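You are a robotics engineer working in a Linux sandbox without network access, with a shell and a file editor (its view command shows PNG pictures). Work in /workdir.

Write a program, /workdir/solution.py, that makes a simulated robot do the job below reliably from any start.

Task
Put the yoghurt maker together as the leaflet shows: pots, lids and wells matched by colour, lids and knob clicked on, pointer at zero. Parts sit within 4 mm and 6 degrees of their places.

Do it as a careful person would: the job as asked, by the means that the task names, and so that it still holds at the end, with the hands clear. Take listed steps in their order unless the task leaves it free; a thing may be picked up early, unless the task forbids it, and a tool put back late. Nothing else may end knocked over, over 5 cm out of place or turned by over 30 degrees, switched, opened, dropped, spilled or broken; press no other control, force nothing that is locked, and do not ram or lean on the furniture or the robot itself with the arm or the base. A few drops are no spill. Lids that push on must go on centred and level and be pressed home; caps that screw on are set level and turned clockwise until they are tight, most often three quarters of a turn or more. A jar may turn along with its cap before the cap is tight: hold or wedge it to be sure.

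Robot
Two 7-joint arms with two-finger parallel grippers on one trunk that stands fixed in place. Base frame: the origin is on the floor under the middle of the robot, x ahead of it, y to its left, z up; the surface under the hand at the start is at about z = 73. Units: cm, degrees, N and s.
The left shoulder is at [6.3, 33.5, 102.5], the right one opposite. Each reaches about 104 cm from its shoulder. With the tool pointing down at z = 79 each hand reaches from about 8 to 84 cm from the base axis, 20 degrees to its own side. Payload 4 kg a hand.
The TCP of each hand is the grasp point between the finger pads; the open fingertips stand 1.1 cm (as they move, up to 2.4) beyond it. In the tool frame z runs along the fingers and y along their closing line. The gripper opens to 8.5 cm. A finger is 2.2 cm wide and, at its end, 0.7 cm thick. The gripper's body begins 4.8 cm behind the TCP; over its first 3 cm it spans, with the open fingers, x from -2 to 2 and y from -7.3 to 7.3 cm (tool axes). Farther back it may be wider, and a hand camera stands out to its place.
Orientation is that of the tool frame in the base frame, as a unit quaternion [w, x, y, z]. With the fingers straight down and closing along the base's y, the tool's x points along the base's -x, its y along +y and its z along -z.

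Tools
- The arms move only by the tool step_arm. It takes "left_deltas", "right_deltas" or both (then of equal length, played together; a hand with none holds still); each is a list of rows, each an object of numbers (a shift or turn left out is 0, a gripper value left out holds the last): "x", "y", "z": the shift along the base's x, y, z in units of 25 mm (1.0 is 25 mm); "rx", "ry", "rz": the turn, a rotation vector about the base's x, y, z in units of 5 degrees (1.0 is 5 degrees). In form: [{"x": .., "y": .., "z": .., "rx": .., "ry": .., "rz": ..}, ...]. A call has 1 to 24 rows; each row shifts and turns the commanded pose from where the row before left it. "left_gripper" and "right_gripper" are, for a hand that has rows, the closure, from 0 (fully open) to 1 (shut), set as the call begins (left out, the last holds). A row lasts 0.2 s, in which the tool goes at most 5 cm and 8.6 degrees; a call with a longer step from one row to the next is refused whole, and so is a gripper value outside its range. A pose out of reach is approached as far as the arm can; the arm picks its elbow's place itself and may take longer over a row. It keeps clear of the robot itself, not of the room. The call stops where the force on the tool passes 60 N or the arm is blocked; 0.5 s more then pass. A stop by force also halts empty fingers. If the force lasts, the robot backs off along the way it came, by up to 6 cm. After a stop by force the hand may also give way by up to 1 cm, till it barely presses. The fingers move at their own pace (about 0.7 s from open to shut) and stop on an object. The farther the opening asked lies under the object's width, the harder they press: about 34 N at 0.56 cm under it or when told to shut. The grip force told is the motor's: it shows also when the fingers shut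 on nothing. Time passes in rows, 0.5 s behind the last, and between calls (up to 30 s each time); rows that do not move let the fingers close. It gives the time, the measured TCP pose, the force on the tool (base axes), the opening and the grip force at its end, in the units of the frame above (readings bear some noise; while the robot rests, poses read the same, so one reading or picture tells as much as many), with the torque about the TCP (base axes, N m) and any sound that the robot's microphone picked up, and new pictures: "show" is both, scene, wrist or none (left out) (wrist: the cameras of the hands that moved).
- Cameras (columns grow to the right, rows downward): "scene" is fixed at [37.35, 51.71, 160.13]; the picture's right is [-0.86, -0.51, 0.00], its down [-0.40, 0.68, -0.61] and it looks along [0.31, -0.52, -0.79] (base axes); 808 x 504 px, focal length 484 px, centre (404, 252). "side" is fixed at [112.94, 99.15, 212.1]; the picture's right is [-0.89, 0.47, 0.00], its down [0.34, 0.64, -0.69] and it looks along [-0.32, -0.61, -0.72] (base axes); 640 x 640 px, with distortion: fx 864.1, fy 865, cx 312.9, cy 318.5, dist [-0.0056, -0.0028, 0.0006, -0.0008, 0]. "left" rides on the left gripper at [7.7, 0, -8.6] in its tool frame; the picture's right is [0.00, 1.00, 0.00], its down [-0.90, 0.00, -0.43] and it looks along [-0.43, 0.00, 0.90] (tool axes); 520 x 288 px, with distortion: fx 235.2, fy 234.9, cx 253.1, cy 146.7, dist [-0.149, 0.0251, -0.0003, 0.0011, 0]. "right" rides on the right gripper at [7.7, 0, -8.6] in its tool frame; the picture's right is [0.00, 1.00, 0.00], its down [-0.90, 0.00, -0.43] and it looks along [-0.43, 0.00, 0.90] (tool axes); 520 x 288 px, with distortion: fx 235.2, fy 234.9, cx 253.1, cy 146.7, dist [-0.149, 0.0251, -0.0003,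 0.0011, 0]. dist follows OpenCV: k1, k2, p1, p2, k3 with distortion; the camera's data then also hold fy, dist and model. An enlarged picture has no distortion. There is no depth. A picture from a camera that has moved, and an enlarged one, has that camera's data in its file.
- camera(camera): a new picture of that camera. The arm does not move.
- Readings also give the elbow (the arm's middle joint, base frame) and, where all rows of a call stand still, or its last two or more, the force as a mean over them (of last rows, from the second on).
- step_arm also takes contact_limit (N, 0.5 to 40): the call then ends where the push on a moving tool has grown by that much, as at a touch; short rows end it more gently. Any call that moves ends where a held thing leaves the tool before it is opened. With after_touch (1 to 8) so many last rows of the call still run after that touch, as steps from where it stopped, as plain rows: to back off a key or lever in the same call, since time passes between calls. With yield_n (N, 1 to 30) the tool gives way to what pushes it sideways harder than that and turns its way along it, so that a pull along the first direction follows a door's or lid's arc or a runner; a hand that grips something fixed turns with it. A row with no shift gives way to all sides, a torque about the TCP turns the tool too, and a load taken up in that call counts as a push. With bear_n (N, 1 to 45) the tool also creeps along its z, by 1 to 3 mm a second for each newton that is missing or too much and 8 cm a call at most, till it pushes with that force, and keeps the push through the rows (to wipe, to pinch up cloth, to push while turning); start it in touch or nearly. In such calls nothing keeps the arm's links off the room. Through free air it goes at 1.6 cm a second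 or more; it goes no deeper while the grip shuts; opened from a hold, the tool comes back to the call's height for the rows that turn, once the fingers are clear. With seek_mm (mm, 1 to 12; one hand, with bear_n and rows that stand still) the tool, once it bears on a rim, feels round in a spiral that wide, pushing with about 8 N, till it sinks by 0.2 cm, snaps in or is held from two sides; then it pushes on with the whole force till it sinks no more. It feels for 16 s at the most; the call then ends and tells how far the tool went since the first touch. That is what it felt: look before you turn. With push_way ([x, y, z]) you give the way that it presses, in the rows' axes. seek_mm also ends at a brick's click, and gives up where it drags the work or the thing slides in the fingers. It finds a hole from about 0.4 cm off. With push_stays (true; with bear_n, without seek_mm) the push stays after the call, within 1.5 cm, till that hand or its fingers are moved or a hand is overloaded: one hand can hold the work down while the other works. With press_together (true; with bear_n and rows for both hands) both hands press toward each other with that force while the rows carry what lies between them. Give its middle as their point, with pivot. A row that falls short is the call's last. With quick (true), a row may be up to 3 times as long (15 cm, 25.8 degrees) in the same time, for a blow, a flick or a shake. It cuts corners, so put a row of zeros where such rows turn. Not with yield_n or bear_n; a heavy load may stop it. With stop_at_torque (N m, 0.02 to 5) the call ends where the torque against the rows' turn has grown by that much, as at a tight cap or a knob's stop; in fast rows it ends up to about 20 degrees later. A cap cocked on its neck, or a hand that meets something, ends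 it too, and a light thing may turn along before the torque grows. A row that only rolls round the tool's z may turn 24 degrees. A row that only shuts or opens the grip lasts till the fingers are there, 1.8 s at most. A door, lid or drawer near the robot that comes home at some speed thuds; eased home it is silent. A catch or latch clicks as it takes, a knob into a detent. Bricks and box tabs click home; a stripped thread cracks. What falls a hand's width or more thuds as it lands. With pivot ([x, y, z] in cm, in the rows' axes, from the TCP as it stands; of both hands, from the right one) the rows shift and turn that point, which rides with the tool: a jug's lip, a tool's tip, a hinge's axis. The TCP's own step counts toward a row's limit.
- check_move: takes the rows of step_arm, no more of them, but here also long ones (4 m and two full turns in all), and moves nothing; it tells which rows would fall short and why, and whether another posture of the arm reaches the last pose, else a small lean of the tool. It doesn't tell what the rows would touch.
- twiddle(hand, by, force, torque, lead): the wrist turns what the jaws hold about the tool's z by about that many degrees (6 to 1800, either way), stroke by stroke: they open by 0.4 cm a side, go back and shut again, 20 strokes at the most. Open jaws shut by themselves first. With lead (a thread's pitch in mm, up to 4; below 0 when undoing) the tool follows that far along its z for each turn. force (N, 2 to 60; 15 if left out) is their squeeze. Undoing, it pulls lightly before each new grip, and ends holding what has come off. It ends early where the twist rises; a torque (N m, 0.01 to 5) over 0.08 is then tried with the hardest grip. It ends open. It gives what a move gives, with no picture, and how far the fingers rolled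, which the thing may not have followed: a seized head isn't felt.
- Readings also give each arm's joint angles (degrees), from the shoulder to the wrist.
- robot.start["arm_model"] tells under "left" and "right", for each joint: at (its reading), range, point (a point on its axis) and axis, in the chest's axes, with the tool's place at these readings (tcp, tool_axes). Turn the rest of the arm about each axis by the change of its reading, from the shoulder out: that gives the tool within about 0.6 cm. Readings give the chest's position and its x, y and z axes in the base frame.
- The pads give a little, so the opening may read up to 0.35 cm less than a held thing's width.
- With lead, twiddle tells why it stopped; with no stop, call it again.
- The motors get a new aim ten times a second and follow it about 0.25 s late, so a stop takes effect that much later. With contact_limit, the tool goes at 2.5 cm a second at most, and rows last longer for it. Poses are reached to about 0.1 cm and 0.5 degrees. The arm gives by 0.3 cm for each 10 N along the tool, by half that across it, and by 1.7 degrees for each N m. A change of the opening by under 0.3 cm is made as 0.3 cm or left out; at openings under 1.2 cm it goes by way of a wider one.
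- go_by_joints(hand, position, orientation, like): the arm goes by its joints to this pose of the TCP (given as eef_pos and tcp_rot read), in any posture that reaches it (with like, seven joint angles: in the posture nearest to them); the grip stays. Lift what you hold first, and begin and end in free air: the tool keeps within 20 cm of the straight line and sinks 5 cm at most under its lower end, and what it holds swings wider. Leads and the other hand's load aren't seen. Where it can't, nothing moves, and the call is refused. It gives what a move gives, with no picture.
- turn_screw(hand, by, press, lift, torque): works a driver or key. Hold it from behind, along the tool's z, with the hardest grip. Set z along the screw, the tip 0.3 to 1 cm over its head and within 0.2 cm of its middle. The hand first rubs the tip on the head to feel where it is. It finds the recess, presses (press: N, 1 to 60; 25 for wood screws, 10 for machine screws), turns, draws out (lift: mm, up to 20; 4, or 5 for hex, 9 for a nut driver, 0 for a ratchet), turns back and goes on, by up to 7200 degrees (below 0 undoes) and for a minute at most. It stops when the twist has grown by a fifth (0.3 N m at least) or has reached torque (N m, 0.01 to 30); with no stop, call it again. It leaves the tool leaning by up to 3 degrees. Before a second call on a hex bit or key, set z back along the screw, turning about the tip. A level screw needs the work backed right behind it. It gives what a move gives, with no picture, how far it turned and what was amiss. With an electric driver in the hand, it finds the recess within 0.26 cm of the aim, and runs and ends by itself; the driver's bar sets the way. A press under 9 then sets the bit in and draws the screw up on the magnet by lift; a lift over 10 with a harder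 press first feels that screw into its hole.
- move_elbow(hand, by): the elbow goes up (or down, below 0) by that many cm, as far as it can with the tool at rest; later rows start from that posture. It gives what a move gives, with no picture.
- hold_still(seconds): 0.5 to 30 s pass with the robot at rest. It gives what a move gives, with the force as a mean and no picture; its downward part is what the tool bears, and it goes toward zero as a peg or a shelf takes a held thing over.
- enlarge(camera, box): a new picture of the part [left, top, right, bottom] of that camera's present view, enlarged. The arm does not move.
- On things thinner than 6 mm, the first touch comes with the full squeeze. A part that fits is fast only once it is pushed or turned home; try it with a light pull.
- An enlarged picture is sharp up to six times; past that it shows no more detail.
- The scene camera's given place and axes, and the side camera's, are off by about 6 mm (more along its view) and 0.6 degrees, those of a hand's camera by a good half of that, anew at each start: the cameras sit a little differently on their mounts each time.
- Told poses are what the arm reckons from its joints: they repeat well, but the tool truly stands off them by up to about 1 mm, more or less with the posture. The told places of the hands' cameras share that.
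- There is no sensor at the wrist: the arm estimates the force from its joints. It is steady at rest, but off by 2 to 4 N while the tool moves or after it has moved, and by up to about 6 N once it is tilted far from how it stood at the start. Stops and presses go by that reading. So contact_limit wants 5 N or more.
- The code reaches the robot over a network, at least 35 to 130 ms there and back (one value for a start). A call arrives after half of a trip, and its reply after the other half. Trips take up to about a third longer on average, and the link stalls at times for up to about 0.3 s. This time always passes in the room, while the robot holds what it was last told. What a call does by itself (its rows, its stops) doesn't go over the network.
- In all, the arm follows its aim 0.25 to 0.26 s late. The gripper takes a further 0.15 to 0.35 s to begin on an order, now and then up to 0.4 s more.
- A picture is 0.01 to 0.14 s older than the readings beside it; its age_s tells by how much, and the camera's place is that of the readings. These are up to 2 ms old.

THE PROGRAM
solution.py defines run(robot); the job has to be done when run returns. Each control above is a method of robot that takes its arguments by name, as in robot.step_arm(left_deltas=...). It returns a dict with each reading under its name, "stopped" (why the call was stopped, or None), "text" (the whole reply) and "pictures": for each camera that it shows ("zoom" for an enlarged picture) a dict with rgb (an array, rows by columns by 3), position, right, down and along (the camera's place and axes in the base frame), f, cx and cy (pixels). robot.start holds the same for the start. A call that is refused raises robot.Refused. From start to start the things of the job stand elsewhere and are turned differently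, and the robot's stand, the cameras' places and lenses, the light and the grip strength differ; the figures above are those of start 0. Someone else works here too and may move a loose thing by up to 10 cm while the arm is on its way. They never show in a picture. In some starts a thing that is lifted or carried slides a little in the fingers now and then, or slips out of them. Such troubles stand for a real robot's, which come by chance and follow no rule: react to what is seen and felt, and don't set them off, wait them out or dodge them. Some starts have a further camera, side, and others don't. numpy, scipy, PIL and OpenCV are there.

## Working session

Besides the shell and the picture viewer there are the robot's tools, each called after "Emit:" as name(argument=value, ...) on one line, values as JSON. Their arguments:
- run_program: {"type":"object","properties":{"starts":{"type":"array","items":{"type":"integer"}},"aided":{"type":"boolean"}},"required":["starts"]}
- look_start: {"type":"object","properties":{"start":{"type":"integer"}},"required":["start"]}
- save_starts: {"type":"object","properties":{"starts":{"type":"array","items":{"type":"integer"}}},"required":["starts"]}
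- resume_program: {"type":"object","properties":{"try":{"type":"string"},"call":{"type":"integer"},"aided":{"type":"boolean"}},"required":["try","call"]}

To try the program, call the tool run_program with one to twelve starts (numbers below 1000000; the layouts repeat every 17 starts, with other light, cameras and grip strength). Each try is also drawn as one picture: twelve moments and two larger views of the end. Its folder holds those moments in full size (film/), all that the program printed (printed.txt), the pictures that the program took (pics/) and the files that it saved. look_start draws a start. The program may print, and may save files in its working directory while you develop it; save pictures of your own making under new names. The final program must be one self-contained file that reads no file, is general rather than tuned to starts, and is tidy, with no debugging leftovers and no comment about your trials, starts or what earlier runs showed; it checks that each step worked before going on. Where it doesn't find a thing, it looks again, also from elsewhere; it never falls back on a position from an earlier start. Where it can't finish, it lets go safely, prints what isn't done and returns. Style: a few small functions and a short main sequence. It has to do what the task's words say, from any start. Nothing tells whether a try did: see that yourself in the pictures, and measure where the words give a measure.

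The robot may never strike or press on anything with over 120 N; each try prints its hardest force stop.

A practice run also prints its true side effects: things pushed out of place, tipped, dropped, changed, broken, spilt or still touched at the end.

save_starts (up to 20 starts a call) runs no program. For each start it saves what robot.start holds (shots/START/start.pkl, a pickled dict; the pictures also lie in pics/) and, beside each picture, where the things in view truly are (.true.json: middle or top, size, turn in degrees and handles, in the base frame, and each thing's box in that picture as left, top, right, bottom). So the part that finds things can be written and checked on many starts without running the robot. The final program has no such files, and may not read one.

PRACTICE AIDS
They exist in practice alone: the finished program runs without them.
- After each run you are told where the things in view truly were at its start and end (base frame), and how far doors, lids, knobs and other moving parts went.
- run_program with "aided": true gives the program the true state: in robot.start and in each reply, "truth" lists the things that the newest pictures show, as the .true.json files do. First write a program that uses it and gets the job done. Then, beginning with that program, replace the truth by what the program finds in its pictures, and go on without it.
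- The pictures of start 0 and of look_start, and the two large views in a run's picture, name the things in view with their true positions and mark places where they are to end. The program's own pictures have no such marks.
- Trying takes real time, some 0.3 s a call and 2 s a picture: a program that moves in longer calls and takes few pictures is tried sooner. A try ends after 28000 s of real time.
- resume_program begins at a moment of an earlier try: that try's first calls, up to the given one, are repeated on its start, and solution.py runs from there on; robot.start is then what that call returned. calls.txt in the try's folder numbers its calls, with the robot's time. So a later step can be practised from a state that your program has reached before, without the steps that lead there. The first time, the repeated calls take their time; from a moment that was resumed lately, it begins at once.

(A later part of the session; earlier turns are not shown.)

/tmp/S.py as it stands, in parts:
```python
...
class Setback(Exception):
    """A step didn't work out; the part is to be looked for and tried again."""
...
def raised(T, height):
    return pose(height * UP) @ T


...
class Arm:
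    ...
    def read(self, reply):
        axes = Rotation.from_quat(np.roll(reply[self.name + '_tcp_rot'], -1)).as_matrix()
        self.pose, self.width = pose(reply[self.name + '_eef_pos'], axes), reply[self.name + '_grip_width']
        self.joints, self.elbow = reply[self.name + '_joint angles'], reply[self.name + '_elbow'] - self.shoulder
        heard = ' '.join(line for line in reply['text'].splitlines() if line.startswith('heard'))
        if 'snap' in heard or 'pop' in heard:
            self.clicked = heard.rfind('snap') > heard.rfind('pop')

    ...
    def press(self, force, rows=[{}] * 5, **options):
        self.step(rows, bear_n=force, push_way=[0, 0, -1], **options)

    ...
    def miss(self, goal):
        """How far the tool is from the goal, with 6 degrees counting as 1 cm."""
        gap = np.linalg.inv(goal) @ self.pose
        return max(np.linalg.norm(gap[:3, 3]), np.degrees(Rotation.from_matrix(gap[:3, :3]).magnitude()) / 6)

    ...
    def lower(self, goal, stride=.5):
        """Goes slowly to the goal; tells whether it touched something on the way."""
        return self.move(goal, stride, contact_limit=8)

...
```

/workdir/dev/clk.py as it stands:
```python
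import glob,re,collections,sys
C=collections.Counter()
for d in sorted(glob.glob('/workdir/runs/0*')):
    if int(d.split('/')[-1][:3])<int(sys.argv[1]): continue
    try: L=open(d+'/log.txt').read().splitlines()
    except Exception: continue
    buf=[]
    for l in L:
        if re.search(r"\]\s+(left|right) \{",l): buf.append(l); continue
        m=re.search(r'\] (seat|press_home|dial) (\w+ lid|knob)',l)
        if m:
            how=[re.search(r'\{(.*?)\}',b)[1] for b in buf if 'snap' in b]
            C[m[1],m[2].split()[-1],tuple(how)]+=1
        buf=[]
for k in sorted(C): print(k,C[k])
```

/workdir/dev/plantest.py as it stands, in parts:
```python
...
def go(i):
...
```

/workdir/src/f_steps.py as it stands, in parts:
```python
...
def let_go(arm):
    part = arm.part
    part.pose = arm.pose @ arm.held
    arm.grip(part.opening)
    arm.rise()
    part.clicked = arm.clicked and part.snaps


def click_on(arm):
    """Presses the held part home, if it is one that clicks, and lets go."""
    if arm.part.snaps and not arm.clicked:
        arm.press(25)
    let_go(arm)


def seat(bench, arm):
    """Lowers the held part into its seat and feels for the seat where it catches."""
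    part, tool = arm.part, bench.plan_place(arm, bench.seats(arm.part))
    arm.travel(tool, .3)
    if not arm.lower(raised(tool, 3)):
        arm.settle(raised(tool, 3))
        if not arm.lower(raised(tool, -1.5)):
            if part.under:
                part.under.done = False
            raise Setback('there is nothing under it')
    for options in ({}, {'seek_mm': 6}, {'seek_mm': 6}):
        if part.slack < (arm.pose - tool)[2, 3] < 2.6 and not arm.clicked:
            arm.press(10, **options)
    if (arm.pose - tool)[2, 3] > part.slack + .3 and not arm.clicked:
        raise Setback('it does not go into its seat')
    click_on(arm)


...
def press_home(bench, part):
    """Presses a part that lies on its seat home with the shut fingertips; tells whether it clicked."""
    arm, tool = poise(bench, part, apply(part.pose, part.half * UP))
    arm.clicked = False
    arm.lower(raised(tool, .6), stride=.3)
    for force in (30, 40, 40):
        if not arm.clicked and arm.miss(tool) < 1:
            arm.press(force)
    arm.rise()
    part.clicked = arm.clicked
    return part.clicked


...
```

Emit:
run_program(starts=[102,103,104,105,106,107,108,109,110,111,112,113])

```text
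start 102: the program ran to its end; ended at 986 s after 677 calls; force stops 0; side effects: none; picture: runs/042_start102/film.png
truly, at the start (base frame, cm): yoghurt pot middle [78.6, -34.9, 77.9], turned 106.0 degrees; yoghurt pot middle [67.9, -59.3, 75.7], turned -180.0 degrees; yoghurt pot middle [86.8, -31.1, 76.4], turned 29.0 degrees; yoghurt pot middle [66.5, -29.5, 77.9], turned -90.0 degrees; yoghurt pot middle [68.7, -38.1, 77.9], turned 146.0 degrees; yoghurt pot middle [80.9, -46.6, 77.9], turned -173.0 degrees; clear cover middle [61.7, 26.8, 79.7], turned -180.0 degrees; pot lid middle [59.4, 9.7, 75.2], turned -90.0 degrees; pot lid middle [58.0, -27.8, 75.2], turned -99.0 degrees; pot lid middle [58.2, -38.7, 75.2], turned -69.0 degrees; pot lid middle [68.3, 9.7, 75.2], turned -90.0 degrees; pot lid middle [77.2, 9.7, 75.2], turned -90.0 degrees; pot lid middle [55.4, -51.4, 75.2], turned -167.0 degrees; timer knob middle [48.8, -6.1, 75.4], turned -111.0 degrees; yoghurt maker base middle [66.1, -9.5, 76.7], turned -90.0 degrees; yoghurt maker board middle [65.0, -9.5, 73.7], turned -90.0 degrees
truly, at the end (base frame, cm): yoghurt pot middle [72.5, -1.5, 80.5], turned 167.0 degrees; yoghurt pot middle [72.5, -9.5, 80.5], turned 170.0 degrees; yoghurt pot middle [72.5, -17.5, 80.5], turned 90.0 degrees; yoghurt pot middle [64.7, -1.5, 80.5], turned -45.0 degrees; yoghurt pot middle [64.6, -9.4, 80.5], turned -139.0 degrees; yoghurt pot middle [64.6, -17.4, 80.5], turned -173.0 degrees; clear cover middle [68.6, -9.5, 82.3], turned 90.0 degrees; pot lid middle [72.5, -1.5, 83.5], turned 163.0 degrees; pot lid middle [72.5, -9.5, 83.5], turned 5.0 degrees; pot lid middle [72.5, -17.5, 83.5], turned -69.0 degrees; pot lid middle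 [64.7, -1.5, 83.5], turned -74.0 degrees; pot lid middle [64.6, -9.4, 83.5], turned -107.0 degrees; pot lid middle [64.6, -17.4, 83.5], turned -107.0 degrees; timer knob middle [56.9, -17.0, 78.1], turned -87.0 degrees
red lid: it slipped out of the fingers; looking again
The yoghurt maker is put together.

start 103: the program ran to its end; ended at 996 s after 661 calls; force stops 0; side effects: none; picture: runs/042_start103/film.png
truly, at the start (base frame, cm): yoghurt pot middle [75.3, -18.0, 76.4], turned -150.0 degrees; yoghurt pot middle [61.8, -35.1, 77.9], turned -84.0 degrees; yoghurt pot middle [66.8, -12.6, 77.9], turned 108.0 degrees; yoghurt pot middle [56.5, -14.5, 77.9], turned -90.0 degrees; yoghurt pot middle [56.5, -23.0, 77.9], turned -90.0 degrees; yoghurt pot middle [70.8, -33.1, 77.9], turned -135.0 degrees; clear cover middle [51.1, 44.9, 79.7], turned -80.0 degrees; pot lid middle [50.1, 23.9, 75.2], turned 77.0 degrees; pot lid middle [46.5, -14.5, 75.2], turned -90.0 degrees; pot lid middle [46.5, -23.0, 75.2], turned -90.0 degrees; pot lid middle [58.3, 24.7, 75.2], turned -90.0 degrees; pot lid middle [66.9, 32.3, 75.2], turned -92.0 degrees; pot lid middle [50.8, -35.6, 75.2], turned 64.0 degrees; timer knob middle [43.8, 22.1, 75.4], turned 178.0 degrees; yoghurt maker base middle [56.1, 5.5, 76.7], turned -90.0 degrees; yoghurt maker board middle [55.0, 5.5, 73.7], turned -90.0 degrees
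truly, at the end (base frame, cm): yoghurt pot middle [62.4, 13.5, 80.5], turned 76.0 degrees; yoghurt pot middle [62.5, 5.6, 80.5], turned -5.0 degrees; yoghurt pot middle [62.5, -2.5, 80.5], turned 93.0 degrees; yoghurt pot middle [54.6, 13.5, 80.5], turned -85.0 degrees; yoghurt pot middle [54.7, 5.5, 80.5], turned -90.0 degrees; yoghurt pot middle [54.7, -2.5, 80.5], turned -105.0 degrees; clear cover middle [58.5, 5.5, 82.3], turned -90.0 degrees; pot lid middle [62.4, 13.5, 83.5], turned -30.0 degrees; pot lid middle [62.5, 5.6, 83.5], turned 0.0 degrees; pot lid middle [62.5, -2.5, 83.5], turned -91.0 degrees; pot lid middle [54.6, 13.5, 83.5], turned 164.0 degrees; pot lid middle [54.7, 5.5, 83.5], turned -138.0 degrees; pot lid middle [54.7, -2.5, 83.5], turned 109.0 degrees; timer knob middle [46.9, -2.0, 78.1], turned -90.0 degrees
red pot: it slipped out of the fingers; looking again
The yoghurt maker is put together.

start 104: the program ran to its end; ended at 789 s after 564 calls; force stops 0; side effects: none; picture: runs/042_start104/film.png
truly, at the start (base frame, cm): yoghurt pot middle [62.7, -38.6, 77.9], turned -123.0 degrees; yoghurt pot middle [50.2, -51.4, 77.9], turned 33.0 degrees; yoghurt pot middle [60.5, -29.5, 77.9], turned -90.0 degrees; yoghurt pot middle [51.5, -29.5, 77.9], turned -90.0 degrees; yoghurt pot middle [51.5, -38.0, 77.9], turned -90.0 degrees; yoghurt pot middle [64.2, -46.8, 77.9], turned -98.0 degrees; clear cover middle [45.4, 26.4, 79.7], turned 15.0 degrees; pot lid middle [44.4, 9.7, 75.2], turned -90.0 degrees; pot lid middle [43.8, -29.1, 75.2], turned 2.0 degrees; pot lid middle [41.5, -38.0, 75.2], turned -90.0 degrees; pot lid middle [53.3, 9.7, 75.2], turned -90.0 degrees; pot lid middle [62.2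, 9.7, 75.2], turned -90.0 degrees; pot lid middle [41.5, -46.5, 75.2], turned -90.0 degrees; timer knob middle [35.3, -5.0, 75.4], turned -8.0 degrees; yoghurt maker base middle [51.1, -9.5, 76.7], turned -90.0 degrees; yoghurt maker board middle [50.0, -9.5, 73.7], turned -90.0 degrees
truly, at the end (base frame, cm): yoghurt pot middle [57.5, -1.5, 80.5], turned -18.0 degrees; yoghurt pot middle [57.5, -9.5, 80.5], turned 108.0 degrees; yoghurt pot middle [57.4, -17.6, 80.5], turned -45.0 degrees; yoghurt pot middle [49.6, -1.4, 80.5], turned -45.0 degrees; yoghurt pot middle [49.7, -9.6, 80.5], turned 0.0 degrees; yoghurt pot middle [49.6, -17.6, 80.5], turned -70.0 degrees; clear cover middle [53.6, -9.6, 82.3], turned -90.0 degrees; pot lid middle [57.5, -1.5, 83.5], turned -94.0 degrees; pot lid middle [57.5, -9.5, 83.5], turned 106.0 degrees; pot lid middle [57.4, -17.6, 83.5], turned -1.0 degrees; pot lid middle [49.6, -1.4, 83.5], turned -106.0 degrees; pot lid middle [49.7, -9.6, 83.5], turned -89.0 degrees; pot lid middle [49.6, -17.6, 83.5], turned -35.0 degrees; timer knob middle [41.9, -17.0, 78.1], turned -90.0 degrees; yoghurt maker base middle [51.1, -9.5, 76.7], turned -90.0 degrees; yoghurt maker board middle [50.0, -9.5, 73.7], turned -90.0 degrees
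The yoghurt maker is put together.

start 105: the program ran to its end; ended at 978 s after 653 calls; force stops 0; side effects: none; picture: runs/042_start105/film.png
truly, at the start (base frame, cm): yoghurt pot middle [60.5, -23.0, 77.9], turned -90.0 degrees; yoghurt pot middle [50.6, -35.6, 77.9], turned 93.0 degrees; yoghurt pot middle [60.5, -14.5, 77.9], turned -90.0 degrees; yoghurt pot middle [51.5, -14.5, 77.9], turned -90.0 degrees; yoghurt pot middle [51.5, -23.0, 77.9], turned -90.0 degrees; yoghurt pot middle [60.7, -34.8, 77.9], turned -143.0 degrees; clear cover middle [54.3, 48.3, 79.7], turned 106.0 degrees; pot lid middle [44.4, 24.7, 75.2], turned -90.0 degrees; pot lid middle [39.5, -13.7, 75.2], turned 50.0 degrees; pot lid middle [36.9, -23.8, 75.2], turned 33.0 degrees; pot lid middle [53.3, 24.7, 75.2], turned -90.0 degrees; pot lid middle [62.2, 24.7, 75.2], turned -90.0 degrees; pot lid middle [39.1, -33.4, 75.2], turned -46.0 degrees; timer knob middle [34.5, 10.4, 75.4], turned -87.0 degrees; yoghurt maker base middle [51.1, 5.5, 76.7], turned -90.0 degrees; yoghurt maker board middle [50.0, 5.5, 73.7], turned -90.0 degrees
truly, at the end (base frame, cm): yoghurt pot middle [57.5, 13.6, 80.5], turned -61.0 degrees; yoghurt pot middle [57.5, 5.5, 80.5], turned -162.0 degrees; yoghurt pot middle [57.5, -2.5, 80.5], turned -105.0 degrees; yoghurt pot middle [49.6, 13.5, 80.5], turned -75.0 degrees; yoghurt pot middle [49.6, 5.6, 80.5], turned -91.0 degrees; yoghurt pot middle [49.6, -2.5, 80.5], turned -115.0 degrees; clear cover middle [53.6, 5.6, 82.3], turned 90.0 degrees; pot lid middle [57.5, 13.6, 83.5], turned -93.0 degrees; pot lid middle [57.5, 5.5, 83.5], turned 64.0 degrees; pot lid middle [57.5, -2.5, 83.5], turned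 127.0 degrees; pot lid middle [49.6, 13.5, 83.5], turned 177.0 degrees; pot lid middle [49.6, 5.6, 83.5], turned -179.0 degrees; pot lid middle [49.6, -2.5, 83.5], turned 22.0 degrees; timer knob middle [41.9, -2.0, 78.1], turned -92.0 degrees
yellow pot: it has moved; looking again
purple lid: it slipped out of the fingers; looking again
The yoghurt maker is put together.

start 106: the program ran to its end; ended at 975 s after 668 calls; force stops 0; side effects: none; picture: runs/042_start106/film.png
truly, at the start (base frame, cm): yoghurt pot middle [74.9, -24.1, 77.9], turned -116.0 degrees; yoghurt pot middle [61.4, -34.1, 77.9], turned -134.0 degrees; yoghurt pot middle [74.8, -13.5, 77.9], turned -63.0 degrees; yoghurt pot middle [65.4, -13.8, 77.9], turned -42.0 degrees; yoghurt pot middle [64.0, -23.9, 77.9], turned 147.0 degrees; yoghurt pot middle [72.9, -36.5, 77.9], turned -137.0 degrees; clear cover middle [60.7, 47.1, 79.7], turned 40.0 degrees; pot lid middle [49.2, 26.5, 75.2], turned 0.0 degrees; pot lid middle [46.1, -14.1, 75.2], turned 68.0 degrees; pot lid middle [50.4, -25.4, 75.2], turned 31.0 degrees; pot lid middle [63.3, 24.7, 75.2], turned -90.0 degrees; pot lid middle [74.8, 25.9, 75.2], turned -84.0 degrees; pot lid middle [52.6, -34.8, 75.2], turned -104.0 degrees; timer knob middle [42.3, 13.2, 74.7], turned -30.0 degrees; yoghurt maker base middle [61.1, 5.5, 76.7], turned -90.0 degrees; yoghurt maker board middle [60.0, 5.5, 73.7], turned -90.0 degrees
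truly, at the end (base frame, cm): yoghurt pot middle [67.4, 13.4, 80.5], turned -40.0 degrees; yoghurt pot middle [67.4, 5.5, 80.5], turned -103.0 degrees; yoghurt pot middle [67.5, -2.4, 80.5], turned -62.0 degrees; yoghurt pot middle [59.6, 13.6, 80.5], turned -27.0 degrees; yoghurt pot middle [59.5, 5.5, 80.5], turned 161.0 degrees; yoghurt pot middle [59.7, -2.4, 80.5], turned -108.0 degrees; clear cover middle [63.4, 5.4, 82.3], turned -90.0 degrees; pot lid middle [67.4, 13.4, 83.5], turned -46.0 degrees; pot lid middle [67.4, 5.5, 83.5], turned 85.0 degrees; pot lid middle [67.5, -2.4, 83.5], turned 136.0 degrees; pot lid middle [59.6, 13.6, 83.5], turned 160.0 degrees; pot lid middle [59.5, 5.5, 83.5], turned -111.0 degrees; pot lid middle [59.7, -2.4, 83.7], turned -56.0 degrees; timer knob middle [51.9, -2.0, 78.1], turned -89.0 degrees
red pot: it has moved; looking again
The yoghurt maker is put together.

start 107: the program ran to its end; ended at 957 s after 644 calls; force stops 0; side effects: none; picture: runs/042_start107/film.png
truly, at the start (base frame, cm): yoghurt pot middle [79.2, -21.4, 76.4], turned -12.0 degrees; yoghurt pot middle [59.2, -29.1, 77.9], turned -90.0 degrees; yoghurt pot middle [79.8, -7.2, 76.9], turned 123.0 degrees; yoghurt pot middle [61.5, -9.5, 77.9], turned -90.0 degrees; yoghurt pot middle [59.8, -18.6, 77.9], turned 85.0 degrees; yoghurt pot middle [74.9, -31.2, 77.9], turned 5.0 degrees; clear cover middle [57.0, 47.6, 79.7], turned -10.0 degrees; pot lid middle [54.5, 31.3, 75.2], turned -93.0 degrees; pot lid middle [53.6, -8.5, 75.2], turned 115.0 degrees; pot lid middle [51.5, -18.0, 75.2], turned -90.0 degrees; pot lid middle [63.3, 29.7, 75.2], turned -90.0 degrees; pot lid middle [72.2, 29.7, 75.2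], turned -90.0 degrees; pot lid middle [50.5, -30.0, 75.2], turned 50.0 degrees; timer knob middle [45.2, 15.3, 75.4], turned -26.0 degrees; yoghurt maker base middle [61.1, 10.5, 76.7], turned -90.0 degrees; yoghurt maker board middle [60.0, 10.5, 73.7], turned -90.0 degrees
truly, at the end (base frame, cm): yoghurt pot middle [67.5, 18.5, 80.5], turned -92.0 degrees; yoghurt pot middle [67.5, 10.5, 80.5], turned 30.0 degrees; yoghurt pot middle [67.5, 2.5, 80.5], turned 94.0 degrees; yoghurt pot middle [59.7, 18.6, 80.5], turned -90.0 degrees; yoghurt pot middle [59.7, 10.5, 80.5], turned 100.0 degrees; yoghurt pot middle [59.7, 2.6, 80.5], turned 35.0 degrees; clear cover middle [63.7, 10.7, 82.3], turned -90.0 degrees; pot lid middle [67.5, 18.5, 83.5], turned 176.0 degrees; pot lid middle [67.5, 10.5, 83.5], turned 133.0 degrees; pot lid middle [67.5, 2.5, 83.5], turned -91.0 degrees; pot lid middle [59.7, 18.6, 83.5], turned 165.0 degrees; pot lid middle [59.7, 10.5, 83.5], turned -90.0 degrees; pot lid middle [59.7, 2.6, 83.5], turned 94.0 degrees; timer knob middle [51.9, 3.0, 78.1], turned -89.0 degrees; yoghurt maker base middle [61.1, 10.5, 76.7], turned -90.0 degrees
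red pot: it slipped out of the fingers; looking again
The yoghurt maker is put together.

start 108: the program ran to its end; ended at 762 s after 543 calls; force stops 0; side effects: none; picture: runs/042_start108/film.png
truly, at the start (base frame, cm): yoghurt pot middle [64.8, -23.2, 77.9], turned 84.0 degrees; yoghurt pot middle [52.3, -34.9, 77.9], turned 120.0 degrees; yoghurt pot middle [69.5, -8.9, 76.4], turned 53.0 degrees; yoghurt pot middle [51.5, -14.5, 77.9], turned -90.0 degrees; yoghurt pot middle [51.5, -23.0, 77.9], turned -90.0 degrees; yoghurt pot middle [63.0, -32.7, 77.9], turned 46.0 degrees; clear cover middle [51.2, 41.3, 79.7], turned -178.0 degrees; pot lid middle [44.4, 24.7, 75.2], turned -90.0 degrees; pot lid middle [41.5, -14.5, 75.2], turned -90.0 degrees; pot lid middle [41.5, -23.0, 75.2], turned -90.0 degrees; pot lid middle [54.1, 25.9, 75.2], turned -17.0 degrees; pot lid middle [62.2, 24.7, 75.2], turned -90.0 degrees; pot lid middle [43.0, -31.2, 75.2], turned 38.0 degrees; timer knob middle [33.6, 30.1, 75.4], turned 17.0 degrees; yoghurt maker base middle [51.1, 5.5, 76.7], turned -90.0 degrees; yoghurt maker board middle [50.0, 5.5, 73.7], turned -90.0 degrees
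truly, at the end (base frame, cm): yoghurt pot middle [57.4, 13.6, 80.5], turned 115.0 degrees; yoghurt pot middle [57.4, 5.6, 80.5], turned 179.0 degrees; yoghurt pot middle [57.3, -2.5, 80.5], turned 23.0 degrees; yoghurt pot middle [49.7, 13.5, 80.5], turned -75.0 degrees; yoghurt pot middle [49.6, 5.5, 80.5], turned -90.0 degrees; yoghurt pot middle [49.7, -2.4, 80.5], turned 76.0 degrees; clear cover middle [53.5, 5.5, 82.3], turned 90.0 degrees; pot lid middle [57.4, 13.6, 83.5], turned -75.0 degrees; pot lid middle [57.4, 5.6, 83.5], turned -75.0 degrees; pot lid middle [57.3, -2.5, 83.5], turned 59.0 degrees; pot lid middle [49.7, 13.5, 83.5], turned -21.0 degrees; pot lid middle [49.6, 5.5, 83.5], turned -91.0 degrees; pot lid middle [49.7, -2.4, 83.7], turned 83.0 degrees; timer knob middle [41.9, -2.0, 78.1], turned -89.0 degrees
The yoghurt maker is put together.

start 109: the program ran to its end; ended at 925 s after 645 calls; force stops 0; side effects: none; picture: runs/042_start109/film.png
truly, at the start (base frame, cm): yoghurt pot middle [64.5, -20.1, 77.9], turned -171.0 degrees; yoghurt pot middle [56.5, -31.5, 77.9], turned -90.0 degrees; yoghurt pot middle [74.9, -17.6, 76.4], turned -177.0 degrees; yoghurt pot middle [55.4, -14.9, 77.9], turned -31.0 degrees; yoghurt pot middle [56.5, -23.0, 77.9], turned -90.0 degrees; yoghurt pot middle [67.0, -35.7, 77.9], turned -145.0 degrees; clear cover middle [52.7, 43.6, 79.7], turned 89.0 degrees; pot lid middle [49.4, 24.7, 75.2], turned -90.0 degrees; pot lid middle [46.5, -14.5, 75.2], turned -90.0 degrees; pot lid middle [46.5, -23.0, 75.2], turned -90.0 degrees; pot lid middle [58.3, 24.7, 75.2], turned -90.0 degrees; pot lid middle [67.2, 24.7, 75.2], turned -90.0 degrees; pot lid middle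 [47.3, -36.9, 75.2], turned 127.0 degrees; timer knob middle [36.7, 11.2, 74.5], turned -92.0 degrees; yoghurt maker base middle [56.1, 5.5, 76.7], turned -90.0 degrees; yoghurt maker board middle [55.0, 5.5, 73.7], turned -90.0 degrees
truly, at the end (base frame, cm): yoghurt pot middle [62.4, 13.5, 80.5], turned -139.0 degrees; yoghurt pot middle [62.5, 5.5, 80.5], turned -72.0 degrees; yoghurt pot middle [62.4, -2.4, 80.5], turned -162.0 degrees; yoghurt pot middle [54.6, 13.6, 80.5], turned -31.0 degrees; yoghurt pot middle [54.6, 5.5, 80.5], turned -105.0 degrees; yoghurt pot middle [54.7, -2.4, 80.5], turned -134.0 degrees; clear cover middle [58.5, 5.6, 82.3], turned 90.0 degrees; pot lid middle [62.4, 13.5, 83.5], turned -86.0 degrees; pot lid middle [62.5, 5.5, 83.5], turned 0.0 degrees; pot lid middle [62.4, -2.4, 83.5], turned -90.0 degrees; pot lid middle [54.6, 13.6, 83.5], turned 162.0 degrees; pot lid middle [54.6, 5.5, 83.5], turned -177.0 degrees; pot lid middle [54.7, -2.4, 83.5], turned 175.0 degrees; timer knob middle [46.9, -2.0, 78.1], turned -91.0 degrees
The yoghurt maker is put together.

start 110: the program ran to its end; ended at 1067 s after 696 calls; force stops 0; side effects: none; picture: runs/042_start110/film.png
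truly, at the start (base frame, cm): yoghurt pot middle [66.5, -26.6, 77.9], turned -104.0 degrees; yoghurt pot middle [64.3, -34.3, 77.9], turned -98.0 degrees; yoghurt pot middle [79.0, -18.9, 75.7], turned -98.0 degrees; yoghurt pot middle [59.7, -18.0, 77.9], turned 5.0 degrees; yoghurt pot middle [54.1, -27.9, 77.9], turned -2.0 degrees; yoghurt pot middle [78.5, -37.1, 75.7], turned 87.0 degrees; clear cover middle [51.2, 46.6, 79.7], turned 85.0 degrees; pot lid middle [49.4, 24.7, 75.2], turned -90.0 degrees; pot lid middle [46.5, -14.5, 75.2], turned -90.0 degrees; pot lid middle [46.5, -23.0, 75.2], turned -90.0 degrees; pot lid middle [58.3, 24.7, 75.2], turned -90.0 degrees; pot lid middle [67.1, 29.5, 75.2], turned -156.0 degrees; pot lid middle [48.2, -36.4, 75.2], turned 18.0 degrees; timer knob middle [36.7, 20.0, 74.5], turned -90.0 degrees; yoghurt maker base middle [56.1, 5.5, 76.7], turned -90.0 degrees; yoghurt maker board middle [55.0, 5.5, 73.7], turned -90.0 degrees
truly, at the end (base frame, cm): yoghurt pot middle [62.4, 13.5, 80.5], turned -60.0 degrees; yoghurt pot middle [62.4, 5.5, 80.5], turned -62.0 degrees; yoghurt pot middle [62.4, -2.5, 80.5], turned -101.0 degrees; yoghurt pot middle [54.6, 13.6, 80.5], turned 50.0 degrees; yoghurt pot middle [54.6, 5.5, 80.5], turned 28.0 degrees; yoghurt pot middle [54.7, -2.5, 80.5], turned -149.0 degrees; clear cover middle [58.5, 5.5, 82.3], turned 90.0 degrees; pot lid middle [62.4, 13.5, 83.5], turned -91.0 degrees; pot lid middle [62.4, 5.5, 83.5], turned -142.0 degrees; pot lid middle [62.4, -2.5, 83.5], turned 15.0 degrees; pot lid middle [54.6, 13.6, 83.5], turned -92.0 degrees; pot lid middle [54.6, 5.5, 83.5], turned 158.0 degrees; pot lid middle [54.7, -2.5, 83.5], turned 65.0 degrees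; timer knob middle [46.9, -2.0, 78.1], turned -88.0 degrees
The yoghurt maker is put together.

start 111: the program ran to its end; ended at 892 s after 614 calls; force stops 0; side effects: none; picture: runs/042_start111/film.png
truly, at the start (base frame, cm): yoghurt pot middle [71.4, -40.6, 76.4], turned -44.0 degrees; yoghurt pot middle [51.5, -46.5, 77.9], turned -90.0 degrees; yoghurt pot middle [69.2, -23.1, 76.4], turned 25.0 degrees; yoghurt pot middle [51.5, -29.5, 77.9], turned -90.0 degrees; yoghurt pot middle [51.5, -38.0, 77.9], turned -90.0 degrees; yoghurt pot middle [60.5, -46.5, 77.9], turned -90.0 degrees; clear cover middle [42.6, 28.3, 79.7], turned -92.0 degrees; pot lid middle [44.4, 9.7, 75.2], turned -90.0 degrees; pot lid middle [41.5, -29.5, 75.2], turned -90.0 degrees; pot lid middle [41.5, -38.0, 75.2], turned -90.0 degrees; pot lid middle [53.3, 9.7, 75.2], turned -90.0 degrees; pot lid middle [62.2, 9.7, 75.2], turned -90.0 degrees; pot lid middle [41.5, -46.5, 75.2], turned -90.0 degrees; timer knob middle [35.9, 5.4, 75.4], turned -15.0 degrees; yoghurt maker base middle [51.1, -9.5, 76.7], turned -90.0 degrees; yoghurt maker board middle [50.0, -9.5, 73.7], turned -90.0 degrees
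truly, at the end (base frame, cm): yoghurt pot middle [57.5, -1.5, 80.5], turned 15.0 degrees; yoghurt pot middle [57.5, -9.6, 80.5], turned 15.0 degrees; yoghurt pot middle [57.4, -17.6, 80.5], turned -36.0 degrees; yoghurt pot middle [49.7, -1.5, 80.5], turned -45.0 degrees; yoghurt pot middle [49.6, -9.6, 80.5], turned 2.0 degrees; yoghurt pot middle [49.6, -17.6, 80.5], turned -53.0 degrees; clear cover middle [53.5, -9.5, 82.3], turned -89.0 degrees; pot lid middle [57.5, -1.5, 83.5], turned -95.0 degrees; pot lid middle [57.5, -9.6, 83.5], turned -46.0 degrees; pot lid middle [57.4, -17.6, 83.5], turned 0.0 degrees; pot lid middle [49.7, -1.5, 83.5], turned -121.0 degrees; pot lid middle [49.6, -9.6, 83.5], turned -88.0 degrees; pot lid middle [49.6, -17.6, 83.5], turned -134.0 degrees; timer knob middle [41.9, -17.0, 78.1], turned -90.0 degrees; yoghurt maker base middle [51.1, -9.5, 76.7], turned -90.0 degrees; yoghurt maker board middle [50.0, -9.5, 73.7], turned -90.0 degrees
purple lid: it has moved; looking again
The yoghurt maker is put together.

start 112: the program ran to its end; ended at 973 s after 639 calls; force stops 0; side effects: none; picture: runs/042_start112/film.png
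truly, at the start (base frame, cm): yoghurt pot middle [79.8, -20.5, 77.9], turned 28.0 degrees; yoghurt pot middle [66.5, -26.5, 77.9], turned -90.0 degrees; yoghurt pot middle [77.6, -7.4, 77.9], turned 105.0 degrees; yoghurt pot middle [66.5, -9.5, 77.9], turned -90.0 degrees; yoghurt pot middle [68.0, -18.3, 77.9], turned -72.0 degrees; yoghurt pot middle [75.2, -31.3, 77.9], turned 16.0 degrees; clear cover middle [67.1, 53.1, 79.7], turned 139.0 degrees; pot lid middle [56.1, 31.8, 75.2], turned 17.0 degrees; pot lid middle [56.5, -9.5, 75.2], turned -90.0 degrees; pot lid middle [56.5, -18.0, 75.2], turned -90.0 degrees; pot lid middle [68.1, 31.8, 75.2], turned 66.0 degrees; pot lid middle [78.0, 32.6, 75.2], turned 103.0 degrees; pot lid middle [54.8, -33.3, 74.9], turned 167.0 degrees; timer knob middle [50.3, 22.1, 75.4], turned -24.0 degrees; yoghurt maker base middle [66.1, 10.5, 76.7], turned -90.0 degrees; yoghurt maker board middle [65.0, 10.5, 73.7], turned -90.0 degrees
truly, at the end (base frame, cm): yoghurt pot middle [72.5, 18.5, 80.5], turned 45.0 degrees; yoghurt pot middle [72.5, 10.4, 80.5], turned 15.0 degrees; yoghurt pot middle [72.4, 2.4, 80.5], turned 106.0 degrees; yoghurt pot middle [64.6, 18.6, 80.5], turned -104.0 degrees; yoghurt pot middle [64.6, 10.5, 80.5], turned -73.0 degrees; yoghurt pot middle [64.6, 2.4, 80.5], turned 45.0 degrees; clear cover middle [68.5, 10.4, 82.3], turned 90.0 degrees; pot lid middle [72.5, 18.5, 83.7], turned 33.0 degrees; pot lid middle [72.5, 10.4, 83.5], turned -90.0 degrees; pot lid middle [72.4, 2.4, 83.5], turned -92.0 degrees; pot lid middle [64.6, 18.6, 83.5], turned -7.0 degrees; pot lid middle [64.6, 10.5, 83.5], turned 61.0 degrees; pot lid middle [64.6, 2.4, 83.5], turned -64.0 degrees; timer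 knob middle [56.9, 3.0, 78.1], turned -89.0 degrees
red pot: it has moved; looking again
The yoghurt maker is put together.

start 113: the program ran to its end; ended at 921 s after 636 calls; force stops 0; side effects: none; picture: runs/042_start113/film.png
truly, at the start (base frame, cm): yoghurt pot middle [64.8, -28.9, 77.9], turned 60.0 degrees; yoghurt pot middle [48.8, -49.5, 75.7], turned 176.0 degrees; yoghurt pot middle [60.3, -18.4, 77.9], turned -91.0 degrees; yoghurt pot middle [53.3, -18.9, 77.9], turned -94.0 degrees; yoghurt pot middle [52.6, -28.7, 77.9], turned 39.0 degrees; yoghurt pot middle [60.5, -36.5, 77.9], turned -90.0 degrees; clear cover middle [44.2, 38.6, 79.7], turned 86.0 degrees; pot lid middle [40.7, 21.1, 75.2], turned -180.0 degrees; pot lid middle [44.8, -19.6, 75.2], turned 94.0 degrees; pot lid middle [41.5, -28.0, 75.2], turned -90.0 degrees; pot lid middle [53.3, 19.7, 75.2], turned -90.0 degrees; pot lid middle [62.2, 19.7, 75.2], turned -90.0 degrees; pot lid middle [38.5, -42.4, 75.2], turned 61.0 degrees; timer knob middle [35.8, 14.3, 75.4], turned 100.0 degrees; yoghurt maker base middle [51.1, 0.5, 76.7], turned -90.0 degrees; yoghurt maker board middle [50.0, 0.5, 73.7], turned -90.0 degrees
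truly, at the end (base frame, cm): yoghurt pot middle [57.4, 8.6, 80.5], turned 90.0 degrees; yoghurt pot middle [57.4, 0.6, 80.5], turned 179.0 degrees; yoghurt pot middle [57.4, -7.4, 80.5], turned -60.0 degrees; yoghurt pot middle [49.6, 8.5, 80.5], turned -94.0 degrees; yoghurt pot middle [49.6, 0.5, 80.5], turned 54.0 degrees; yoghurt pot middle [49.6, -7.5, 80.5], turned -73.0 degrees; clear cover middle [53.5, 0.5, 82.3], turned 91.0 degrees; pot lid middle [57.4, 8.6, 83.5], turned 179.0 degrees; pot lid middle [57.4, 0.6, 83.7], turned 127.0 degrees; pot lid middle [57.4, -7.4, 83.5], turned -45.0 degrees; pot lid middle [49.6, 8.5, 83.5], turned -89.0 degrees; pot lid middle [49.6, 0.5, 83.5], turned -89.0 degrees; pot lid middle [49.6, -7.5, 83.5], turned 108.0 degrees; timer knob middle [41.9, -7.0, 78.1], turned -88.0 degrees
The yoghurt maker is put together.
```

```bash
cd /workdir; python dev/clk.py 42; for x in "106 purple" "108 purple" "112 red" "113 yellow"; do set -- $x; echo == $x; awk "/plan $2 lid/{f=1} f{print} /inspect $2 lid.*seat \[/{if(f&&++n>=2)exit}" runs/042_start$1/log.txt | head -12 | cut -c1-165; done; echo; grep -h -B3 'press_home' runs/042*/log.txt | grep -v -e inspect -e '^--'| cut -c1-140 | head -30
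```

```text
('press_home', 'lid', ("'bear_n': 30",)) 20
('press_home', 'lid', ("'bear_n': 40",)) 1
('seat', 'knob', ("'bear_n': 25",)) 12
('seat', 'lid', ()) 23
('seat', 'lid', ('',)) 6
('seat', 'lid', ("'bear_n': 25",)) 44
('seat', 'lid', ("'contact_limit': 8",)) 1
== 106 purple
[445   656] plan purple lid right direct lean [-0.0, 0.0] yaw 0 cpu 0.5
[451   668] pick purple lid at [52.4, -34.8, 75.2] tilt 0 w 5.69 shift [0.05, 0.05] best 0.66 cpu 0.1
[457   679]       right {'contact_limit': 8} [59.5, -2.6, 85.19] w 5.69 F [-2.0, 1.0, 2.0] [] the force on the tool changed by as much
[458   680]       right {'bear_n': 25} [59.63, -2.55, 84.72] w 5.69 F [-6.0, -2.0, 20.0] [] 
[459   682]       right {} [59.6, -2.56, 84.61] w 7.09 F [-1.0, 1.0, 2.0] ['heard: snap'] 
[460   683] seat purple lid [0.2, 0.02, -0.36] clicked True best 0.00 cpu 0.0
[469   692] inspect purple lid at [59.6, -2.4, 83.6] tilt 0 seat [0.08, 0.1, 0.12] best 0.58 cpu 0.6
[478   704] inspect orange lid at [74.7, 25.9, 75.2] tilt 0 seat  best 0.57 cpu 0.5
[478   704] plan orange lid left direct lean [10.0, -3.0] yaw -16 cpu 0.7
[485   718] pick orange lid at [74.7, 25.9, 75.2] tilt 0 w 5.69 shift [-0.02, -0.02] best 0.81 cpu 0.1
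[491   726]       left {'contact_limit': 8} [59.53, 5.46, 86.05] w 5.69 F [-0.0, -0.0, 1.0] [] the force on the tool changed by as much
[492   728]       left {'bear_n': 10} [59.55, 5.43, 85.71] w 5.69 F [-1.0, 2.0, 11.0] [] 
== 108 purple
[384   542] plan purple lid right direct lean [-10.0, 0.0] yaw 0 cpu 0.7
[390   553] pick purple lid at [42.9, -31.2, 75.2] tilt 0 w 5.67 shift [-0.01, -0.03] best 0.85 cpu 0.1
[395   563]       right {'contact_limit': 8} [49.68, -2.39, 85.37] w 5.67 F [1.0, 0.0, 4.0] [] the force on the tool changed by as much
[396   564]       right {'bear_n': 25} [49.72, -2.31, 85.14] w 5.67 F [-3.0, -3.0, 23.0] [] 
[397   566]       right {} [49.72, -2.3, 85.12] w 7.07 F [1.0, -0.0, 3.0] ['heard: snap'] 
[398   567] seat purple lid [0.11, 0.1, -0.08] clicked True best 0.00 cpu 0.1
[406   574] inspect purple lid at [49.6, -2.3, 83.6] tilt 0 seat [0.07, 0.14, 0.09] best 0.51 cpu 0.5
[416   585] inspect orange lid at [62.2, 24.7, 75.2] tilt 0 seat  best 0.68 cpu 0.4
[416   585] plan orange lid left direct lean [0.0, 0.0] yaw -45 cpu 0.7
[423   598] pick orange lid at [62.2, 24.7, 75.2] tilt 0 w 5.67 shift [0.0, 0.02] best 0.86 cpu 0.1
[428   606]       left {'contact_limit': 8} [49.69, 5.5, 85.91] w 5.67 F [2.0, 0.0, -1.0] [] the force on the tool changed by as much
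[429   607]       left {'bear_n': 10} [49.7, 5.46, 85.38] w 5.67 F [-1.0, 2.0, 7.0] [] 
== 112 red
[314   474] plan red lid left direct lean [5.0, -9.0] yaw -60 cpu 0.4
[323   490] pick red lid at [56.2, 31.8, 75.2] tilt 0 w 5.68 shift [-0.03, 0.04] best 0.76 cpu 0.1
[328   497]       left {'contact_limit': 8} [72.36, 18.57, 85.38] w 5.68 F [0.0, -0.0, 2.0] [] the force on the tool changed by as much
[329   499]       left {'bear_n': 25} [72.52, 18.45, 85.0] w 5.68 F [-4.0, 1.0, 19.0] [] 
[330   500]       left {} [72.54, 18.48, 84.89] w 7.08 F [-1.0, -0.0, 1.0] ['heard: snap'] 
[331   501] seat red lid [0.2, -0.05, -0.27] clicked True best 0.00 cpu 0.0
[339   511] inspect red lid at [72.6, 18.5, 83.6] tilt 0 seat [0.13, 0.07, 0.08] best 0.59 cpu 0.6
[349   525] inspect purple pot at [75.1, -31.5, 77.9] tilt 0 seat  best 0.54 cpu 0.8
[349   525] plan purple pot right direct lean [10.0, -0.0] yaw 0 cpu 0.5
[356   537] pick purple pot at [75.1, -31.5, 77.9] tilt 0 w 5.28 shift [-0.02, 0.07] best 0.81 cpu 0.1
[361   548]       right {'contact_limit': 8} [64.58, 2.37, 82.16] w 5.28 F [-0.0, 1.0, -1.0] [] the force on the tool changed by as much
[363   551] seat purple pot [0.05, -0.01, 0.01] clicked False best 0.00 cpu 0.0
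== 113 yellow
[291   424] plan yellow lid right direct lean [0.0, 0.0] yaw 30 cpu 0.6
[298   437] pick yellow lid at [44.6, -19.5, 75.2] tilt 0 w 5.67 shift [0.0, 0.03] best 0.78 cpu 0.1
[303   446]       right {'contact_limit': 8} [57.25, 0.44, 85.21] w 5.67 F [-0.0, -0.0, 0.0] [] the force on the tool changed by as much
[304   447]       right {'bear_n': 25} [57.31, 0.57, 84.64] w 5.67 F [-4.0, -2.0, 19.0] [] 
[305   449]       right {} [57.39, 0.56, 84.56] w 7.17 F [0.0, -0.0, -2.0] ['heard: snap'] 
[306   450] seat yellow lid [0.12, 0.17, -0.49] clicked True best 0.00 cpu 0.0
[315   460] inspect yellow lid at [57.2, 0.7, 83.6] tilt 0 seat [-0.01, 0.21, 0.07] best 0.60 cpu 0.6
[323   469] inspect red lid at [40.5, 21.2, 75.2] tilt 0 seat  best 0.69 cpu 0.6
[323   469] plan red lid left direct lean [-3.0, 10.0] yaw -75 cpu 0.8
[335   491] pick red lid at [40.5, 21.2, 75.2] tilt 0 w 5.67 shift [0.15, -0.14] best 0.74 cpu 0.1
[340   498]       left {'contact_limit': 8} [57.39, 8.39, 85.71] w 5.67 F [-1.0, -2.0, 4.0] [] the force on the tool changed by as much
[341   500]       left {'bear_n': 25} [57.38, 8.39, 85.04] w 5.67 F [-5.0, 2.0, 21.0] [] 

[268   398] seat green lid [0.15, 0.04, 0.4] clicked False best 0.00 cpu 0.0
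[281   416]       right {'bear_n': 30} [72.71, -17.69, 86.6] w 0.0 F [-8.0, -2.0, 25.0] ['heard: snap'] 
[282   417] press_home green lid [0.08, -0.12, 0.07] clicked True best 0.00 cpu 0.1
[383   588] seat red lid [0.12, -0.07, 0.16] clicked False best 0.00 cpu 0.1
[396   604]       left {'bear_n': 30} [62.51, 13.37, 86.56] w 0.0 F [-9.0, 3.0, 28.0] ['heard: snap'] 
[397   605] press_home red lid [-0.0, 0.02, 0.0] clicked True best 0.00 cpu 0.1
[271   376] seat red lid [0.13, 0.21, -0.42] clicked False best 0.00 cpu 0.0
[284   392]       right {'bear_n': 30} [57.55, -1.54, 86.58] w 0.0 F [-9.0, -6.0, 27.0] ['heard: snap'] 
[285   393] press_home red lid [0.05, 0.01, 0.1] clicked True best 0.00 cpu 0.1
[473   665] seat blue lid [0.08, 0.19, -0.45] clicked False best 0.00 cpu 0.1
[485   680]       right {'bear_n': 30} [49.69, -1.5, 86.61] w 0.0 F [-7.0, -5.0, 27.0] ['heard: snap'] 
[486   680] press_home blue lid [0.03, 0.0, 0.05] clicked True best 0.00 cpu 0.1
[491   743] seat purple lid [0.1, 0.13, -0.08] clicked False best 0.00 cpu 0.0
[505   762]       right {'bear_n': 30} [49.83, -2.48, 86.6] w 0.0 F [-5.0, -5.0, 28.0] ['heard: snap'] 
[506   763] press_home purple lid [0.04, -0.07, 0.09] clicked True best 0.00 cpu 0.1
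[292   440] seat yellow lid [0.2, -0.12, -0.07] clicked False best 0.00 cpu 0.0
[305   456]       left {'bear_n': 30} [67.32, 5.44, 86.62] w 0.0 F [-8.0, 4.0, 27.0] ['heard: snap'] 
[306   457] press_home yellow lid [-0.03, 0.04, 0.05] clicked True best 0.00 cpu 0.1
[495   732] seat orange lid [0.16, -0.12, 0.29] clicked False best 0.00 cpu 0.1
[508   748]       left {'bear_n': 30} [59.45, 5.45, 86.63] w 0.0 F [-7.0, 3.0, 27.0] ['heard: snap'] 
[509   749] press_home orange lid [-0.1, 0.01, 0.06] clicked True best 0.00 cpu 0.1
[556   811]       left {'bear_n': 30} [59.68, 13.22, 87.23] w 0.0 F [-10.0, 4.0, 30.0] [] 
[557   813]       left {'bear_n': 40} [59.9, 13.05, 86.6] w 0.0 F [-6.0, 1.0, 31.0] ['heard: snap'] 
[558   814] press_home blue lid [0.11, -0.07, 0.36] clicked True best 0.00 cpu 0.1
[267   378] seat red lid [0.11, 0.02, 0.23] clicked False best 0.00 cpu 0.0
[283   399]       left {'bear_n': 30} [57.4, 13.68, 86.63] w 0.0 F [-4.0, 5.0, 26.0] ['heard: snap'] 
[284   400] press_home red lid [-0.04, 0.07, 0.09] clicked True best 0.00 cpu 0.1
[270   391] seat red lid [0.13, -0.16, -0.47] clicked False best 0.00 cpu 0.0
[285   409]       left {'bear_n': 30} [62.51, 13.51, 86.66] w 0.0 F [-8.0, 5.0, 28.0] ['heard: snap'] 
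[286   410] press_home red lid [0.03, -0.07, 0.05] clicked True best 0.00 cpu 0.1
```

```bash
cd /workdir; cp -r src dev/src_v8; python - <<'E'
p='src/f_steps.py'; s=open(p).read()
def rep(a,b):
    global s
    assert s.count(a)==1,a
    s=s.replace(a,b)
rep('''def click_on(arm):
    """Presses the held part home, if it is one that clicks, and lets go."""
    if arm.part.snaps and not arm.clicked:
        arm.press(25)
    let_go(arm)
''','''def leave_seated(arm):
    """Lets go of a part on its seat. The knob is pressed home in the grip; a lid would slide in it."""
    if isinstance(arm.part, Knob) and not arm.clicked:
        arm.press(25)
    let_go(arm)
''')
s=s.replace('click_on(arm)','leave_seated(arm)')
rep('''        if not arm.lower(raised(tool, -1.5)):
''','''        if not arm.lower(raised(tool, -1.5), stride=.3):
''')
rep('''    arm.lower(raised(tool, .6), stride=.3)
    for force in (30, 40, 40):
        if not arm.clicked and arm.miss(tool) < 1:
            arm.press(force)
''','''    if not (arm.lower(raised(tool, 1)) or arm.lower(raised(tool, -.8), stride=.1)) or arm.miss(tool) > 1.2:
        raise Setback('the fingertips did not meet it')
    for force in (30, 40, 40):
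        if not arm.clicked:
            arm.press(force)
''')
open(p,'w').write(s)
E
awk 'length>120' src/[a-y]*; dev/build.sh; grep -n 'contact_limit\|bear_n' dev/mock.py | head
```

```text
1247 solution.py
12:    def step_arm(s,contact_limit=None,bear_n=None,**k):
26:                if X[2,3]<floor and contact_limit:
30:            elif contact_limit and s.r[h+'_grip_width']==0 and T[2,3]<s.true[near][2,3]+p.half+2.4: s.r['stopped']='touch'; break
31:        if bear_n and bear_n>20 and s.rng.uniform()<.5: s.r['text']='heard: a snap'
```

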